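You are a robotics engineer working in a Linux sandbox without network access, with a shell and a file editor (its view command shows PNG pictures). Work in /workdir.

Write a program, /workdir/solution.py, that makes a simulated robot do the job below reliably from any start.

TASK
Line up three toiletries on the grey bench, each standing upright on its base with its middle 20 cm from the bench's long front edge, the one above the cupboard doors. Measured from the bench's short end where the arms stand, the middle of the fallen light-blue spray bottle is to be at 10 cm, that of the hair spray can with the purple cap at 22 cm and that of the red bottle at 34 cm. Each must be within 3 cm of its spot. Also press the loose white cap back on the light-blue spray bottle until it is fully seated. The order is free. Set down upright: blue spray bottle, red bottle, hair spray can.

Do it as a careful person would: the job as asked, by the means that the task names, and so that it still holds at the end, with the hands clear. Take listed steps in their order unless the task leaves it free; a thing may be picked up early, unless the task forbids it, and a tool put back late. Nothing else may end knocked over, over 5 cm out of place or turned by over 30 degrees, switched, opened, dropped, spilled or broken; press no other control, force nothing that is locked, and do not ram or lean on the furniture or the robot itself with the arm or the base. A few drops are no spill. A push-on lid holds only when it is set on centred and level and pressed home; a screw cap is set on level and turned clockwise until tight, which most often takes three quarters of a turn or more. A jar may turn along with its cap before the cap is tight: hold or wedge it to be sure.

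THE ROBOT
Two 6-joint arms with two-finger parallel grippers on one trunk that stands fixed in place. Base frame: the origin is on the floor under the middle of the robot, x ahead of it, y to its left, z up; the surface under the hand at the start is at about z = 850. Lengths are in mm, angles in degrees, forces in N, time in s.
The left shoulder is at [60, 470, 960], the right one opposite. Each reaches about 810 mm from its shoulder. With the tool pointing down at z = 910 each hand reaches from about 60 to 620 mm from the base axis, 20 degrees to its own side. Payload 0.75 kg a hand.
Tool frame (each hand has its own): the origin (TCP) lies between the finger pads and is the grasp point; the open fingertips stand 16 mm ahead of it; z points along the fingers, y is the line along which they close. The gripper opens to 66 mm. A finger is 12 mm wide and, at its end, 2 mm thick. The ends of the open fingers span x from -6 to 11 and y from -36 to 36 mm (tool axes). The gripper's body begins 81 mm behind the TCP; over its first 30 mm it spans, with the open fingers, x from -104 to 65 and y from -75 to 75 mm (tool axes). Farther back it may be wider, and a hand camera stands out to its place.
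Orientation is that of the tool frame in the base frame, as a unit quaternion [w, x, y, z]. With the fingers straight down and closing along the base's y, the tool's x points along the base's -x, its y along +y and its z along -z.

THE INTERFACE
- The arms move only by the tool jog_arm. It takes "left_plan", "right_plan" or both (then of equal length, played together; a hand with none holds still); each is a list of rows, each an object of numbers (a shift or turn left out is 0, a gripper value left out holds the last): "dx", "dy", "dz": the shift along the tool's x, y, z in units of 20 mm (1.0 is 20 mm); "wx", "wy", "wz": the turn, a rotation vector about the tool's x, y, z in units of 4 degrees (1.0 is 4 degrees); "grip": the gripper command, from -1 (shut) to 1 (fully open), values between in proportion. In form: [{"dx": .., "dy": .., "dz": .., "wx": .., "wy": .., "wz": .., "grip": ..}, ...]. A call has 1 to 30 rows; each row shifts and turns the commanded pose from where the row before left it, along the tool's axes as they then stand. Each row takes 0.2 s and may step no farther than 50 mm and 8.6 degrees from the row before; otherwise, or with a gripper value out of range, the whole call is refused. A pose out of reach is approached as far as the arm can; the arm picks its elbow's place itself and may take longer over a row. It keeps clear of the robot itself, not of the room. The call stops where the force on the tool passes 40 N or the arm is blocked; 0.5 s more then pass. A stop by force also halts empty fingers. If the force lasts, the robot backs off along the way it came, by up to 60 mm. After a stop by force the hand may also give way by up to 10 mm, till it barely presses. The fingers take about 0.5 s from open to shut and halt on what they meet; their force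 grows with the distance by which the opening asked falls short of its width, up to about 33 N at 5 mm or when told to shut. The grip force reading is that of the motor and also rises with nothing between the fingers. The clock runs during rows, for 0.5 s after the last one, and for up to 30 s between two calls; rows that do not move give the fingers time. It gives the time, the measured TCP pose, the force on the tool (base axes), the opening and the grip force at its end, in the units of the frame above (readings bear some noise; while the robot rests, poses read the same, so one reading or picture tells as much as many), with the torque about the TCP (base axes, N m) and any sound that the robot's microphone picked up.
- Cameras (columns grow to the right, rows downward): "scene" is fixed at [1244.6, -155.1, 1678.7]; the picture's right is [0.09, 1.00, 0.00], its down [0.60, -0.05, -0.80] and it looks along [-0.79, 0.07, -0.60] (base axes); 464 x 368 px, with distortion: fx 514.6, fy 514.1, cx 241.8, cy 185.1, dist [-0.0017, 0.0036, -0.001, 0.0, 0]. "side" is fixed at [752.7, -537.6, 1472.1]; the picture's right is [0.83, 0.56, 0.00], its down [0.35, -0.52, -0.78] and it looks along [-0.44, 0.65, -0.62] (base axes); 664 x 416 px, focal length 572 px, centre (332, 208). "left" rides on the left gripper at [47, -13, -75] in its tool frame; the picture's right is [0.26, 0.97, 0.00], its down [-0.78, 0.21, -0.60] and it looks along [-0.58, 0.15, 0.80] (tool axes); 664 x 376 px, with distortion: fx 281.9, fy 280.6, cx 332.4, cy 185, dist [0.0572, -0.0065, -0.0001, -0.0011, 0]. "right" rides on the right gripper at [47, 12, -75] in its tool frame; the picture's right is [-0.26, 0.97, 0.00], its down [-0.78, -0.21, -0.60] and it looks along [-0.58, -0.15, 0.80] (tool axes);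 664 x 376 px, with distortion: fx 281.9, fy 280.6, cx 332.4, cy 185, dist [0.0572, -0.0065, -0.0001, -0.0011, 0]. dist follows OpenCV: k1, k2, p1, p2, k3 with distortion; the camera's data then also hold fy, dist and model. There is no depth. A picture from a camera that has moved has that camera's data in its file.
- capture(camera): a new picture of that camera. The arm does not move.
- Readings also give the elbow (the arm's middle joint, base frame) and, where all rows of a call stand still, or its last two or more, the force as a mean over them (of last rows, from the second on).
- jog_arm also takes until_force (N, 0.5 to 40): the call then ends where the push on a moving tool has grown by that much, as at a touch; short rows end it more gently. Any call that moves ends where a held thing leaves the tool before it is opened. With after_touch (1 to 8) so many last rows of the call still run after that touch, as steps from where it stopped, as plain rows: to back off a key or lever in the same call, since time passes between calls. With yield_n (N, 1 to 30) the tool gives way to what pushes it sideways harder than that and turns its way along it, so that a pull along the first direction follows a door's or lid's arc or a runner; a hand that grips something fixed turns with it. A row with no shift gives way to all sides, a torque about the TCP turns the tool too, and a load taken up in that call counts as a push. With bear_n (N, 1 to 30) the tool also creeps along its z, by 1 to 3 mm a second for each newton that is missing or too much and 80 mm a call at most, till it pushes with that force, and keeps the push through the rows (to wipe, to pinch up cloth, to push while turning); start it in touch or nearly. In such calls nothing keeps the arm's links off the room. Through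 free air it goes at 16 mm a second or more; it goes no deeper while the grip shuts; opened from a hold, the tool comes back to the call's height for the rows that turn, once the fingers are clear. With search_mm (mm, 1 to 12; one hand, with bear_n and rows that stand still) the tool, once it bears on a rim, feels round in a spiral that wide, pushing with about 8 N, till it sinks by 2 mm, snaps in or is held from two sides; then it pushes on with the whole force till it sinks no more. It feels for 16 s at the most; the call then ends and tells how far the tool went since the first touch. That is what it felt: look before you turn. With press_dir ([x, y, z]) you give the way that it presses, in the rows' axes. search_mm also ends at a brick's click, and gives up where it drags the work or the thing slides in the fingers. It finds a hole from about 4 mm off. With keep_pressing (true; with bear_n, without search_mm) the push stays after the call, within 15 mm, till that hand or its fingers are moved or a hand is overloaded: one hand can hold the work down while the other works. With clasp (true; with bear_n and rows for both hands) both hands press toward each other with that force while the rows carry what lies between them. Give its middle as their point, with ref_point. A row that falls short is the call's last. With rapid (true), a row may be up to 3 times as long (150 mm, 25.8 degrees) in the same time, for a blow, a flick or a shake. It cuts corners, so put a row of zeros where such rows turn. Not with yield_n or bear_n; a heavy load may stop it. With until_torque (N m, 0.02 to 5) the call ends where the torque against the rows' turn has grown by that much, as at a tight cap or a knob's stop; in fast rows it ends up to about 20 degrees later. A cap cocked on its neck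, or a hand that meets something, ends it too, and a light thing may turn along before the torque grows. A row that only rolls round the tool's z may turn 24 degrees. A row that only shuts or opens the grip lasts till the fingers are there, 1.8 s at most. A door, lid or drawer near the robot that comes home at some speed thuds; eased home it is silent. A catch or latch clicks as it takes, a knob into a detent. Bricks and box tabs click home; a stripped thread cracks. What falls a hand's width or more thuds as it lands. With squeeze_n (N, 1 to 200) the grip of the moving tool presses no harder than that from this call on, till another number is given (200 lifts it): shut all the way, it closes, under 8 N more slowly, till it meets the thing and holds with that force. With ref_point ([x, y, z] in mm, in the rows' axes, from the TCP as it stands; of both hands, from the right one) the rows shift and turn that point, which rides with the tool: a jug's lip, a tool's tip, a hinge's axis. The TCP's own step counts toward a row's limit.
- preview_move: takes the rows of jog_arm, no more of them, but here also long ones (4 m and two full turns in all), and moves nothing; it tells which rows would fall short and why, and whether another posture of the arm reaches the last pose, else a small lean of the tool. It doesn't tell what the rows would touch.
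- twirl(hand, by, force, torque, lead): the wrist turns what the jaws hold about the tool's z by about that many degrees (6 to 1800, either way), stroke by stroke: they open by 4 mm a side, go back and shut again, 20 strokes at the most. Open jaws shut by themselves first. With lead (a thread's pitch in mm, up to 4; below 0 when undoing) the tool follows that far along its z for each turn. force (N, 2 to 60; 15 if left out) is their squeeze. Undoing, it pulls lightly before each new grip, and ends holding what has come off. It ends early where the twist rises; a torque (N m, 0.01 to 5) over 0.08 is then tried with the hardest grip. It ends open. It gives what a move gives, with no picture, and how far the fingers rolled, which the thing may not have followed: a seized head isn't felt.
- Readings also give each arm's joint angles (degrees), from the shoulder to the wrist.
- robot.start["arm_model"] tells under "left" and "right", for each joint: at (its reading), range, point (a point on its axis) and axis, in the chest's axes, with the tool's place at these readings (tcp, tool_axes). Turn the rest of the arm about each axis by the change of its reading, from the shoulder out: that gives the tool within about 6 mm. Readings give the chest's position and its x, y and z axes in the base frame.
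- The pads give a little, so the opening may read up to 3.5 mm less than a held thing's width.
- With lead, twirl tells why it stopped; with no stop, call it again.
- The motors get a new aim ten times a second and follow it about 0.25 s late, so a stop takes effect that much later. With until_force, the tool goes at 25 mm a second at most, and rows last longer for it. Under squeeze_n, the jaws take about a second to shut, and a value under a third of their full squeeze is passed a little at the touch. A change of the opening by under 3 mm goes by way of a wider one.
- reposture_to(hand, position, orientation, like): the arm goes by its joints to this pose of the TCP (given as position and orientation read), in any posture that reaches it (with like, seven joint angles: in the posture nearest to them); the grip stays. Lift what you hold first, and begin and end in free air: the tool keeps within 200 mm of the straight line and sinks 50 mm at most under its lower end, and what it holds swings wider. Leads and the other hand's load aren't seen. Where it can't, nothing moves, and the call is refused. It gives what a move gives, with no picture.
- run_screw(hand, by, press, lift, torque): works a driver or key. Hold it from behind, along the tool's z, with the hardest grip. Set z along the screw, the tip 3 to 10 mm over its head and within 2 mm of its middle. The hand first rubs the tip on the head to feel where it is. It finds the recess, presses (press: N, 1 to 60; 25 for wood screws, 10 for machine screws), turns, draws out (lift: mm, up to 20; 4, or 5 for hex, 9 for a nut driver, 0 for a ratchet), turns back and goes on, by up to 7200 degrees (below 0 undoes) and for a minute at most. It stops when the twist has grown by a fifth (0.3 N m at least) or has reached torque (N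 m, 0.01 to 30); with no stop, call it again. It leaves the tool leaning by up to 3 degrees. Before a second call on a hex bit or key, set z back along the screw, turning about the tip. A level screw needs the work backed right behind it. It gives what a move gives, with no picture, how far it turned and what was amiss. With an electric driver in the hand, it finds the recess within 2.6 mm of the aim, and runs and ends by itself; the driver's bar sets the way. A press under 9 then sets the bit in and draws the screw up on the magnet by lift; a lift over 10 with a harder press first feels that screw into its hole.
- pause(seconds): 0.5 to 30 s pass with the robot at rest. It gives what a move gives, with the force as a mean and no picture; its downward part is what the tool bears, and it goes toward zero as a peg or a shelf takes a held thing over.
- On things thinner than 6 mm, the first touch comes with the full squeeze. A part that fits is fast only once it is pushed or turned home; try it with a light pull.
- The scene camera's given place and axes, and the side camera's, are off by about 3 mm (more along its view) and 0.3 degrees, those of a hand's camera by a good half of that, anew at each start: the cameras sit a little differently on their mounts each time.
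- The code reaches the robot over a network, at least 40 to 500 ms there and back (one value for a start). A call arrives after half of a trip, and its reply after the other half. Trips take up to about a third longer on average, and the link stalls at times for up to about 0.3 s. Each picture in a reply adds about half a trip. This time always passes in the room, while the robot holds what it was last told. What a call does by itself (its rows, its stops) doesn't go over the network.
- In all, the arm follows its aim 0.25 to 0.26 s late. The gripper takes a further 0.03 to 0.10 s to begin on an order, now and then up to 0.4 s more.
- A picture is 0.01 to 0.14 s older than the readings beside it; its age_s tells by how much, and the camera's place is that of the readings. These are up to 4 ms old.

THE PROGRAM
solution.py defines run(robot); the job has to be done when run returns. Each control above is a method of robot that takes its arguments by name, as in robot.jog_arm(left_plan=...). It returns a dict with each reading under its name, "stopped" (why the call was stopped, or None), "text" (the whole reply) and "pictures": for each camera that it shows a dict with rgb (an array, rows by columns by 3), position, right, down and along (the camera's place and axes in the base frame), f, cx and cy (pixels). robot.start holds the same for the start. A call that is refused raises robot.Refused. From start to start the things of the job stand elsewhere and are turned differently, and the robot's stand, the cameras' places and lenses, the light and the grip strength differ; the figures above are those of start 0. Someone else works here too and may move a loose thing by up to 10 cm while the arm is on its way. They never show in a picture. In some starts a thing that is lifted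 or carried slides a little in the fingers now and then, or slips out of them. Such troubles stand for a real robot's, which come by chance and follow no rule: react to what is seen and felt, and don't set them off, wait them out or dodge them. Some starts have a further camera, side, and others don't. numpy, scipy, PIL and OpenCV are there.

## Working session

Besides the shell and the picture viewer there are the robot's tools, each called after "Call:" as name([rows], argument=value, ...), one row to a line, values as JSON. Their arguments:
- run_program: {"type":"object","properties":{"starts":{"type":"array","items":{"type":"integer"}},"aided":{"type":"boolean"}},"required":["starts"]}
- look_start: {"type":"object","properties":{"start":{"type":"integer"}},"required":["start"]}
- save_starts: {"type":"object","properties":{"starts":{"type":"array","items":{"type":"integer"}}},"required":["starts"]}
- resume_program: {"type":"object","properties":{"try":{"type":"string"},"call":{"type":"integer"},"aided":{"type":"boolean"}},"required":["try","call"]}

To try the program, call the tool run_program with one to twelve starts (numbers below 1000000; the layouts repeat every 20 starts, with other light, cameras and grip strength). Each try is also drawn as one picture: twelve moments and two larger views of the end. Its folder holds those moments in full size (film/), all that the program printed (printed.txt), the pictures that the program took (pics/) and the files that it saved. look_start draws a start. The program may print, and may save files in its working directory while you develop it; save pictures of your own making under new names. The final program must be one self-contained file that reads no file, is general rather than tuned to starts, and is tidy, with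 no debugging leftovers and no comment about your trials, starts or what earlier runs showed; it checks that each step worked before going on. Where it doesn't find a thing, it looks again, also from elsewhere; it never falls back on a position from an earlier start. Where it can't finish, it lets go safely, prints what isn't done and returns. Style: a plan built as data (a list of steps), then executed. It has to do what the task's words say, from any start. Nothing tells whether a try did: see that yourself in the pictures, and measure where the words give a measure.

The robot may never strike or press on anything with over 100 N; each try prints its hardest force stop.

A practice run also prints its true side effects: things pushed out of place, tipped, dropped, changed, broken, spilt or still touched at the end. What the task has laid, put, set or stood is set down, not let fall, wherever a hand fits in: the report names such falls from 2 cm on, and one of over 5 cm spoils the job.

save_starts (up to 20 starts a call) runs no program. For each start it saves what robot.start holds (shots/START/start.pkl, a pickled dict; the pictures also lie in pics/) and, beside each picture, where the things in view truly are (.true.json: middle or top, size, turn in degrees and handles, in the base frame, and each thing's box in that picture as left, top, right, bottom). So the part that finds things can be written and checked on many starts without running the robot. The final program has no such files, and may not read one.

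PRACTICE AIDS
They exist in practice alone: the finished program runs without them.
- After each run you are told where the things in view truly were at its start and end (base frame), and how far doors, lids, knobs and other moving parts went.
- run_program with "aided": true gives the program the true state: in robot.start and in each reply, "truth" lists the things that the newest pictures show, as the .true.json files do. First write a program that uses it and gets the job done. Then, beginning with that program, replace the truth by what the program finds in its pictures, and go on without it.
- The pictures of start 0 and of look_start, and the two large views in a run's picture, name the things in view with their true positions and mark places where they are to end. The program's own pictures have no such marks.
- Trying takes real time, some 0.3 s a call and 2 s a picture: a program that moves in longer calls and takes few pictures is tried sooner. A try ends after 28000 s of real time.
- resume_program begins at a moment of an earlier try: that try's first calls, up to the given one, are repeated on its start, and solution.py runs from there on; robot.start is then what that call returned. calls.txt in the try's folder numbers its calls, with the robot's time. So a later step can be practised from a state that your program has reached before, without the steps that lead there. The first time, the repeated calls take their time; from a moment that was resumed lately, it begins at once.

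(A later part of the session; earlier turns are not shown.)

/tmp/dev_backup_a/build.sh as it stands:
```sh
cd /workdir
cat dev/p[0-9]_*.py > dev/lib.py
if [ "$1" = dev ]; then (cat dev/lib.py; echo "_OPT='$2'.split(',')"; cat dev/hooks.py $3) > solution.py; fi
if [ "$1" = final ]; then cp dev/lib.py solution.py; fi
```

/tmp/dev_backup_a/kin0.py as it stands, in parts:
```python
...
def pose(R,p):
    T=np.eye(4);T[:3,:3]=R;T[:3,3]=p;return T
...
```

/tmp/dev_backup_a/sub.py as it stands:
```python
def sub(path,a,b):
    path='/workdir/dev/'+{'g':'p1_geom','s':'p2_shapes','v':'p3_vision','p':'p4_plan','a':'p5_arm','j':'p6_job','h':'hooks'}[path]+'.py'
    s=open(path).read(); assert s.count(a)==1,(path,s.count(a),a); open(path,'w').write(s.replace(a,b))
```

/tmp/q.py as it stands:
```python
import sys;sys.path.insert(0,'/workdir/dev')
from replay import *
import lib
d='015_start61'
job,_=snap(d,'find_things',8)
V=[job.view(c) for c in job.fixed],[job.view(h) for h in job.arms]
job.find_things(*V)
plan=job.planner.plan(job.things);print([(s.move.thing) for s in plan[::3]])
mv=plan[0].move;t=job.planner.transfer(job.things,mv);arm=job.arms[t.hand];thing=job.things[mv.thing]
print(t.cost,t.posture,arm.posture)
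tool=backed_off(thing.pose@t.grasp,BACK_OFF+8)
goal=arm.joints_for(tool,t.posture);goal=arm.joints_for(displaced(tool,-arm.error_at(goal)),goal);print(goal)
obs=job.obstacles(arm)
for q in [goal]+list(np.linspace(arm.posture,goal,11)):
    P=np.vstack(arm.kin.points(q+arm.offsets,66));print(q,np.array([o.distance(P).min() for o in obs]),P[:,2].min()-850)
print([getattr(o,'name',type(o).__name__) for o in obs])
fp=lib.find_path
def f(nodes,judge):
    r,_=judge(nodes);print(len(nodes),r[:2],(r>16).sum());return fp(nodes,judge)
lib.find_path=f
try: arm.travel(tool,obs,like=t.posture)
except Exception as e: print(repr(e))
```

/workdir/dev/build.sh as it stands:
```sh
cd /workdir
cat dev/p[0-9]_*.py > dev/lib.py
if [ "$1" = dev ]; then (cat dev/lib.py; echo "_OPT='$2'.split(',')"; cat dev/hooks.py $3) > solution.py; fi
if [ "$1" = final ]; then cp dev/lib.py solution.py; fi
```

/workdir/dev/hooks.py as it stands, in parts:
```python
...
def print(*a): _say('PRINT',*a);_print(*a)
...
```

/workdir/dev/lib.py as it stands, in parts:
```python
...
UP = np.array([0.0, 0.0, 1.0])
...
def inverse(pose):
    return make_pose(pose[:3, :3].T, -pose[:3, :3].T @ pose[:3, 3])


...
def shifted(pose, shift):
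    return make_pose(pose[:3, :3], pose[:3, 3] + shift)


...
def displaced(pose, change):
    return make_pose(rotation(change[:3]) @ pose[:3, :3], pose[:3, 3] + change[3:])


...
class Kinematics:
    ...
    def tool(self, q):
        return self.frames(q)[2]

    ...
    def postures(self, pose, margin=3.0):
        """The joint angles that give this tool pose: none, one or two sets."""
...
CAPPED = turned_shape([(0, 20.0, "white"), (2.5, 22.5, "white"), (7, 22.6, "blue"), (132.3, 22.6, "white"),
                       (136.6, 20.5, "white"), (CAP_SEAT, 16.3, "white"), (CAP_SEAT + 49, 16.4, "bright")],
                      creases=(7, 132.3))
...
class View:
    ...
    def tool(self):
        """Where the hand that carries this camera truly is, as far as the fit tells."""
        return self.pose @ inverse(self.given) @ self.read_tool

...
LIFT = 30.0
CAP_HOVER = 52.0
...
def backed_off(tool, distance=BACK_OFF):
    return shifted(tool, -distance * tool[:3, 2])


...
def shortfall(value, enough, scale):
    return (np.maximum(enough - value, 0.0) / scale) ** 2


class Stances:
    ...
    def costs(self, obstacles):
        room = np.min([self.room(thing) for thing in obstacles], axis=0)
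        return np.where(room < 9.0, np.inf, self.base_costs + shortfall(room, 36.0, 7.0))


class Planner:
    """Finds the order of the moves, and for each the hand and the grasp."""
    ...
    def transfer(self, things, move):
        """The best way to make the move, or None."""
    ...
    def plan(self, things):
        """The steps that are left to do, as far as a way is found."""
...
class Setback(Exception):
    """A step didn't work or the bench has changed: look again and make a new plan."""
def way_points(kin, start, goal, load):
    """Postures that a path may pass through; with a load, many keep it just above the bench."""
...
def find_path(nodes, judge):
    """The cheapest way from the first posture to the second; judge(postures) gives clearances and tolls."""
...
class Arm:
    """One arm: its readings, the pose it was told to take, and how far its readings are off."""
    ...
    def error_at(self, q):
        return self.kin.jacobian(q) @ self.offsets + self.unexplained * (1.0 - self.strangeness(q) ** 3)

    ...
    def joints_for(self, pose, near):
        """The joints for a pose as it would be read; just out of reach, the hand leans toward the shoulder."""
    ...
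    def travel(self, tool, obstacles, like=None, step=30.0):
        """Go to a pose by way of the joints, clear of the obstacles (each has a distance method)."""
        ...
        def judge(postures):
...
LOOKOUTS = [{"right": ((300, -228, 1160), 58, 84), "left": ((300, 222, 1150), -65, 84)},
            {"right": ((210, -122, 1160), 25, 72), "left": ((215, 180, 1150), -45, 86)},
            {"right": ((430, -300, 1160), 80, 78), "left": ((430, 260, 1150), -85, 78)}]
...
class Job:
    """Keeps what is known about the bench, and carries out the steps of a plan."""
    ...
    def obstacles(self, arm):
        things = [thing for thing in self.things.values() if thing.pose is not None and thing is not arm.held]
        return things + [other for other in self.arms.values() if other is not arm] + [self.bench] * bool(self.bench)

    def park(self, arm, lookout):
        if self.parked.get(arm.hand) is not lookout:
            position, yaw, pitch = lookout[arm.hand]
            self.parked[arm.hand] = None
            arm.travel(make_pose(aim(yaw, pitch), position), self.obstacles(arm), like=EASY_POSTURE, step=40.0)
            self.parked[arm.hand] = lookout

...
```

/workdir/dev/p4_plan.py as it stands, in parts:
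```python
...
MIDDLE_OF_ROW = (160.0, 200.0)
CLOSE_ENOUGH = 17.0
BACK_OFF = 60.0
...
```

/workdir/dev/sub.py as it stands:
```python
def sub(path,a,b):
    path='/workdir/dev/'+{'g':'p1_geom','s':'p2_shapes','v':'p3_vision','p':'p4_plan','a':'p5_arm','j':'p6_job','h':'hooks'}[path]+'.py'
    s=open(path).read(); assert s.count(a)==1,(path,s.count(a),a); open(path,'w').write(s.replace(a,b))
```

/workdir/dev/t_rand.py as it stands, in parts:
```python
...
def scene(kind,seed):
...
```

```bash
cd /workdir; cat dev/t_rand.py
```

```text
from util import *
from multiprocessing import Pool
import functools
@functools.lru_cache(None)
def setup(s):
    r=pickle.load(open(f'/workdir/shots/{s}/start.pkl','rb'));T=truth(s);x0,y0=T['bench front']['top'][0]-780,T['bench front']['top'][1]+128
    th=truethings(T);V=[mkview(r,c) for c in('scene','side')]
    for v in V: fit([v],list(th.values()),doubts=[np.array([.02,.02,.03,.04,.04,.03])]*4)
    th=truethings(T);B=Bench((x0,y0),0);B.find_clutter(V,list(th.values()))
    class Rb: start=r
    AR={h:Arm(Rb,h) for h in('right','left')}
    for h,a in AR.items():
        p,y,pi=LOOKOUTS[0][h];a.posture=a.kin.nearest_posture(make_pose(aim(y,pi),p),EASY_POSTURE)
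    return T,B,AR
def scene(kind,seed):
    rng=np.random.default_rng(seed);s=seed%20;T,B,AR=setup(s);th=truethings(T);P=Planner(AR,B)
    def scatter(k,lo,hi):
        t=th[k];m=t.middle
        for _ in range(1000):
            a=rng.uniform(0,6.283);p=t.lying(*(m[:2]+rng.uniform(lo,hi)*np.array([np.cos(a),np.sin(a)])),rng.uniform(0,360))
            pts=apply(p,t.shape.hull);c=B.measure(t.copy_at(p).middle)
            if min(o.distance(pts).min() for o in th.values() if o is not t)>4 and B.distance(pts).min()>8 and min(c[:2])>35: break
        t.pose=p
    if 'r' in kind: th['red'].pose=th['red'].standing(*P.goal('red')[:2],rng.uniform(-30,30))
    if 'b' in kind: scatter('spray',40,105)
    if 'C' in kind: scatter('can',60,130)
    if 'R' in kind: scatter('red',60,130)
    if 'K' in kind: scatter('cap',20,90)
    return th,P,B
def one(a):
    th,P,B=scene(*a);desc=' '.join('%s(%d,%d,%d)'%(k,*B.measure(t.middle)[:2],heading(t.axis)) for k,t in th.items() if not t.upright)
    t0=time.process_time();out='';worst=0;n=0
    for rounds in range(4):
        steps=P.plan(th)
        if not steps: break
        out+=' //'*bool(rounds)
        for st in steps:
            if st.action!='pick':continue
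            st=st.move;t=P.transfer(th,st);worst=max(worst,t.cost);n+=1
            out+=' | %s%s %s c%.0f'%(st.thing,'' if st.spot is None or st.thing in SPOTS and np.allclose(st.spot,P.goal(st.thing)) else '@'+'L'*st.lying,t.hand[0],t.cost)
            if st.spot is None: del th['cap']
            else: th[st.thing]=th[st.thing].copy_at(t.target)
    done=all(P.in_place(k,t) for k,t in th.items())
    return a,done,worst,n,time.process_time()-t0,desc+out
if __name__=='__main__':
    N=int(sys.argv[1])
    for kind in sys.argv[2:]:
        with Pool(2) as Q: res=Q.map(one,[(kind,i) for i in range(N)],1)
        print(kind,'done',sum(r[1] for r in res),'of',N,'worst cost pct',np.percentile([r[2] for r in res],[50,75,90]).round(),'moves',np.mean([r[3] for r in res]),'time',np.percentile([r[4] for r in res],[50,100]).round(1))
        for r in [r for r in res if not r[1]][:12]: print('   ',r[0][1],r[5],flush=True)
```

```bash
cd /workdir; export OMP_NUM_THREADS=1; cat > dev/t_path.py <<'E'
from t_rand import *
import lib,copy
def follow(arm,postures):
    q=postures[-1];arm.posture=q;arm.reading=arm.kin.tool(q);arm.error=arm.error_at(q);arm.command=arm.reading.copy();return True
Arm.follow=follow
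def put(arm,tool,near):
    q=arm.joints_for(tool,near);q=arm.joints_for(displaced(tool,-arm.error_at(q)),q);follow(arm,[q])
def sim(a):
    th,P,B=scene(*a);rng=np.random.default_rng(a[1]+999)
    B=copy.copy(B);B.pose=shifted(B.pose,np.r_[rng.normal(0,3,2),0]);AR={h:copy.copy(m) for h,m in P.arms.items()};P=Planner(AR,B)
    for t in th.values(): t.pose=shifted(t.pose,np.r_[rng.normal(0,2,2),0])
    for m in AR.values():
        m.offsets=rng.normal(0,1,6)*Arm.JOINT_DOUBT*(.6,.4,.5,1,1,1);follow(m,[m.posture])
        if hasattr(m,'dead_ends'): m.dead_ends=[]
    job=Job.__new__(Job);job.arms=AR;job.things=th;job.bench=B;job.parked={};n=0
    for st in P.plan(th):
        if st.action!='pick': continue
        mv=st.move;t=job.transfer=P.transfer(th,mv)
        if t is None: return a,n,'none '+mv.thing
        arm=AR[t.hand];thing=th[mv.thing];job.parked={}
        try:
            ph='pick';n+=1;arm.travel(backed_off(thing.pose@t.grasp,68),job.obstacles(arm),like=t.posture)
            ph='lift';put(arm,shifted(thing.pose@t.grasp,LIFT*UP),t.posture);arm.held=thing;arm.in_hand=inverse(t.grasp);arm.opening=2*thing.shape.thin
            ph='carry';n+=1;arm.travel(shifted(t.target@t.grasp,(CAP_HOVER+6 if mv.spot is None else LIFT)*UP),job.obstacles(arm),like=t.end_posture)
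            ph='down';put(arm,t.target@t.grasp,t.end_posture)
            put(arm,backed_off(t.target@t.grasp),t.end_posture);arm.held=None;arm.opening=66;thing.pose=t.target
            if mv.spot is None: del th['cap'];th['spray'].shape=CAPPED
            ph='park';n+=1;job.park(arm,LOOKOUTS[0])
        except Setback as e: return a,n,f'{ph} {mv.thing} c{t.cost:.0f} {e}'
    return a,n,None
if __name__=='__main__':
    N=int(sys.argv[1])
    for kind in sys.argv[2:]:
        with Pool(2) as Q: res=Q.map(sim,[(kind,i) for i in range(N)],1)
        print(kind,'travels',sum(r[1] for r in res),'failed',sum(r[2] is not None for r in res),'of',N)
        for r in [r for r in res if r[2]][:14]: print('   ',r[0][1],r[0][1]%20,r[2],flush=True)
E
cd dev; time timeout 570 python t_path.py 100 - 
```

```text
multiprocessing.pool.RemoteTraceback: 
"""
Traceback (most recent call last):
  File "/workdir/dev/lib.py", line 1331, in take_posture
    reply = self.robot.reposture_to(hand=self.hand, position=pose[:3, 3].tolist(), orientation=[w, x, y, z],
            ^^^^^^^^^^^^^^^^^^^^^^^
AttributeError: type object 'Rb' has no attribute 'reposture_to'

During handling of the above exception, another exception occurred:

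Traceback (most recent call last):
  File "/workdir/dev/t_path.py", line 24, in sim
    ph='carry';n+=1;arm.travel(shifted(t.target@t.grasp,(CAP_HOVER+6 if mv.spot is None else LIFT)*UP),job.obstacles(arm),like=t.end_posture)
                    ~~~~~~~~~~^^^^^^^^^^^^^^^^^^^^^^^^^^^^^^^^^^^^^^^^^^^^^^^^^^^^^^^^^^^^^^^^^^^^^^^^^^^^^^^^^^^^^^^^^^^^^^^^^^^^^^^^^^^^^^^
  File "/workdir/dev/lib.py", line 1324, in travel
    self.ease_off()
    ~~~~~~~~~~~~~^^
  File "/workdir/dev/lib.py", line 1341, in ease_off
    self.take_posture(self.reading, self.posture)
    ~~~~~~~~~~~~~~~~~^^^^^^^^^^^^^^^^^^^^^^^^^^^^
  File "/workdir/dev/lib.py", line 1333, in take_posture
    except self.robot.Refused:
           ^^^^^^^^^^^^^^^^^^
AttributeError: type object 'Rb' has no attribute 'Refused'
"""

The above exception was the direct cause of the following exception:

Traceback (most recent call last):
  File "/workdir/dev/t_path.py", line 34, in <module>
    with Pool(2) as Q: res=Q.map(sim,[(kind,i) for i in range(N)],1)
                           ~~~~~^^^^^^^^^^^^^^^^^^^^^^^^^^^^^^^^^^^^
AttributeError: type object 'Rb' has no attribute 'Refused'

real	8m9.617s
user	16m6.266s
sys	0m2.252s
```

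```bash
cd /workdir/dev; export OMP_NUM_THREADS=1; python - <<'E'
from sub import sub
sub('a','''def way_points(kin, start, goal, load):
    """Postures that a path may pass through; with a load, many keep it just above the bench."""
    chance = np.random.default_rng(0)
''','''def way_points(kin, start, goal, load, chance):
    """Postures that a path may pass through; with a load, many keep it just above the bench."""
''')
sub('a','''def find_path(nodes, judge):
    """The cheapest way from the first posture to the second; judge(postures) gives clearances and tolls."""
    rooms, tolls = judge(nodes)
    least = min(16.0, rooms[:2].min() - 2.0)
''','''def find_path(nodes, judge, caution):
    """The cheapest way from the first posture to the second; judge(postures) gives clearances and tolls."""
    rooms, tolls = judge(nodes)
    least = min(16.0, rooms[:2].min() - 2.0)
    least = min(least, caution * least)
''')
sub('a','''            route = find_path(way_points(self.kin, self.posture, goal, load), judge)
            if route is None:
                raise Setback(f"no free way for the {self.hand} arm")
            postures = []
''','''            route, postures = self.route_to(goal, load, judge), []
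''')
sub('a','''    def travel(self, tool,''','''    def route_to(self, goal, load, judge):
        """A path to the posture, a narrower one if there is no wide one."""
        chance = np.random.default_rng(len(self.dead_ends))
        for caution in (1.0, 0.8, 0.65, 0.5):
            route = find_path(way_points(self.kin, self.posture, goal, load, chance), judge, caution)
            if route is not None:
                return route
        self.dead_ends.append(goal)
        raise Setback(f"no free way for the {self.hand} arm")

    def travel(self, tool,''')
sub('a','''        raise Setback(f"the {self.hand} arm doesn't get to its aim")''','''        self.dead_ends.append(goal)
        raise Setback(f"the {self.hand} arm doesn't get to its aim")''')
sub('a','''        self.held, self.in_hand = None, None
''','''        self.held, self.in_hand, self.dead_ends = None, None, []
''')
sub('p','''                costs.append(cost + shortfall(room, 36.0, 9.0)''','''                failures = sum(np.abs(np.array(near) - end).max(axis=1).min() < 14.0 for end in arms[hand].dead_ends)
                costs.append(cost + 15.0 * failures + shortfall(room, 36.0, 9.0)''')
E
cd ..; bash dev/build.sh; sed -i 's/^Arm.follow=follow/Arm.follow=follow;Arm.friction=lambda *a:np.zeros(6);USED=[];_fp=lib.find_path\ndef fp(n,j,c):\n    r=_fp(n,j,c)\n    if r is not None and c<1: USED.append(c)\n    return r\nlib.find_path=fp/; s/^    return a,n,None/    u=USED[:];USED.clear();return a,n,("narrow %s"%u if u else None)/' dev/t_path.py; sed -i 's/def f(nodes,judge):/def f(nodes,judge,c):/; s/fp(nodes,judge)/fp(nodes,judge,c)/' /tmp/q.py; python /tmp/q.py | tail -4; cd dev; (python t_path.py 80 - b > /tmp/path.txt 2>&1 &) ; sleep 540; cat /tmp/path.txt
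```

```text
['red bottle', 'hair spray can', 'blue spray bottle', 'white cap', 'Arm', 'Bench']
69 [106.7  18.8] 62
74 [106.7  18.8] 68
AttributeError("'Fake' object has no attribute 'jog_arm'")
- travels 1194 failed 1 of 80
    79 19 narrow [0.8]
```

```bash
cd /workdir; for d in runs/0{07,09,11,14,15}*; do grep -m1 "bench (array" $d/log.txt | sed "s/.*bench (array(\[/${d#runs/} /; s/[])(,]//g"; done | awk '{x=$2-270; if(x>25)x-=50; y=$3-80; if(y>25)y-=50; printf "%s:%.0f,%.0f,%s ", substr($1,10),x,y,$4}'; echo; sed -n 1,6p runs/015_start56/log.txt | cut -c1-250; sleep 400; cat /tmp/path.txt
```

```text
10:-1,3,0.0 11:2,1,0.0 12:-1,-3,0.0 14:2,2,0.1 15:1,-1,0.0 16:-1,-4,0.0 17:1,0,-0.2 18:4,1,0.0 19:1,-0,-0.4 7:-3,-0,0.0 8:-3,-0,0.0 9:0,-1,0.0 0:-1,0,0.0 1:2,3,-0.2 10:-1,3,0.0 3:3,-6,0.2 7:-3,-0,0.0 8:-3,-0,0.0 40:2,2,-0.1 41:-3,-3,0.4 42:-5,-2,-0.1 43:1,0,0.0 44:4,8,0.2 45:2,4,-0.1 46:0,-4,0.0 47:4,5,-0.9 48:2,-0,0.1 49:1,8,0.5 51:1,-3,0.0 52:-1,0,0.0 53:2,0,-0.2 54:1,-4,0.0 55:-4,-0,0.0 56:-0,6,0.2 57:-0,3,-0.4 58:-0,-3,0.0 59:2,2,0.0 60:-1,2,0.0 61:0,3,0.0 62:-0,-4,0.0 63:-1,2,0.0 64:-1,0,0.1 65:3,2,0.0 66:-1,2,0.1 67:-2,-2,0.0 
> clear_hands call 0
  glance 0 | red [-1.7 -2.9 -0.5] yaw4 | can [0.6 0.4 0. ] | cap [-2. -2.1 0.5] 
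    travel 3 +1 miss [-0. 0.2 -0.1 -0.4 -0.3 0.4] 0.0s q [44. -4. 76. 2. 103. -13.]
    travel 4 +1 miss [-0.7 0. 0.3 -0.7 1.2 3.9] 0.0s q [44. -4. 77. 3. 101. -20.]
  find_things 8 | red [-0.8 -1. -0.4] yaw1 | can [-1.6 -1.3 0.3] | spray [-1.6 -1.4 0.9] ax[57. 0. 0.]/[57. 0. 0.] t90 | cap [-1. -1.6 0. ] 
    errs {'right': array([0.5, -0. , 0.1, -1.3, -5.9, -1.2]), 'left': array([-1.5, -0.4, -2.6, -3.7, -3.4, 0.9])} bench (array([269.6, 136.5]), 0.2)
- travels 1194 failed 1 of 80
    79 19 narrow [0.8]
b travels 1203 failed 0 of 80
```

```bash
cd /workdir; sed -i 's/^CLOSE_ENOUGH = 17.0/CLOSE_ENOUGH = 15.0/' dev/p4_plan.py; bash dev/build.sh dev noside; python -c "import ast;ast.parse(open('solution.py').read())"; awk 'length>120{print FILENAME": "FNR": "length}' dev/p*.py
```

```text
(no output)
```

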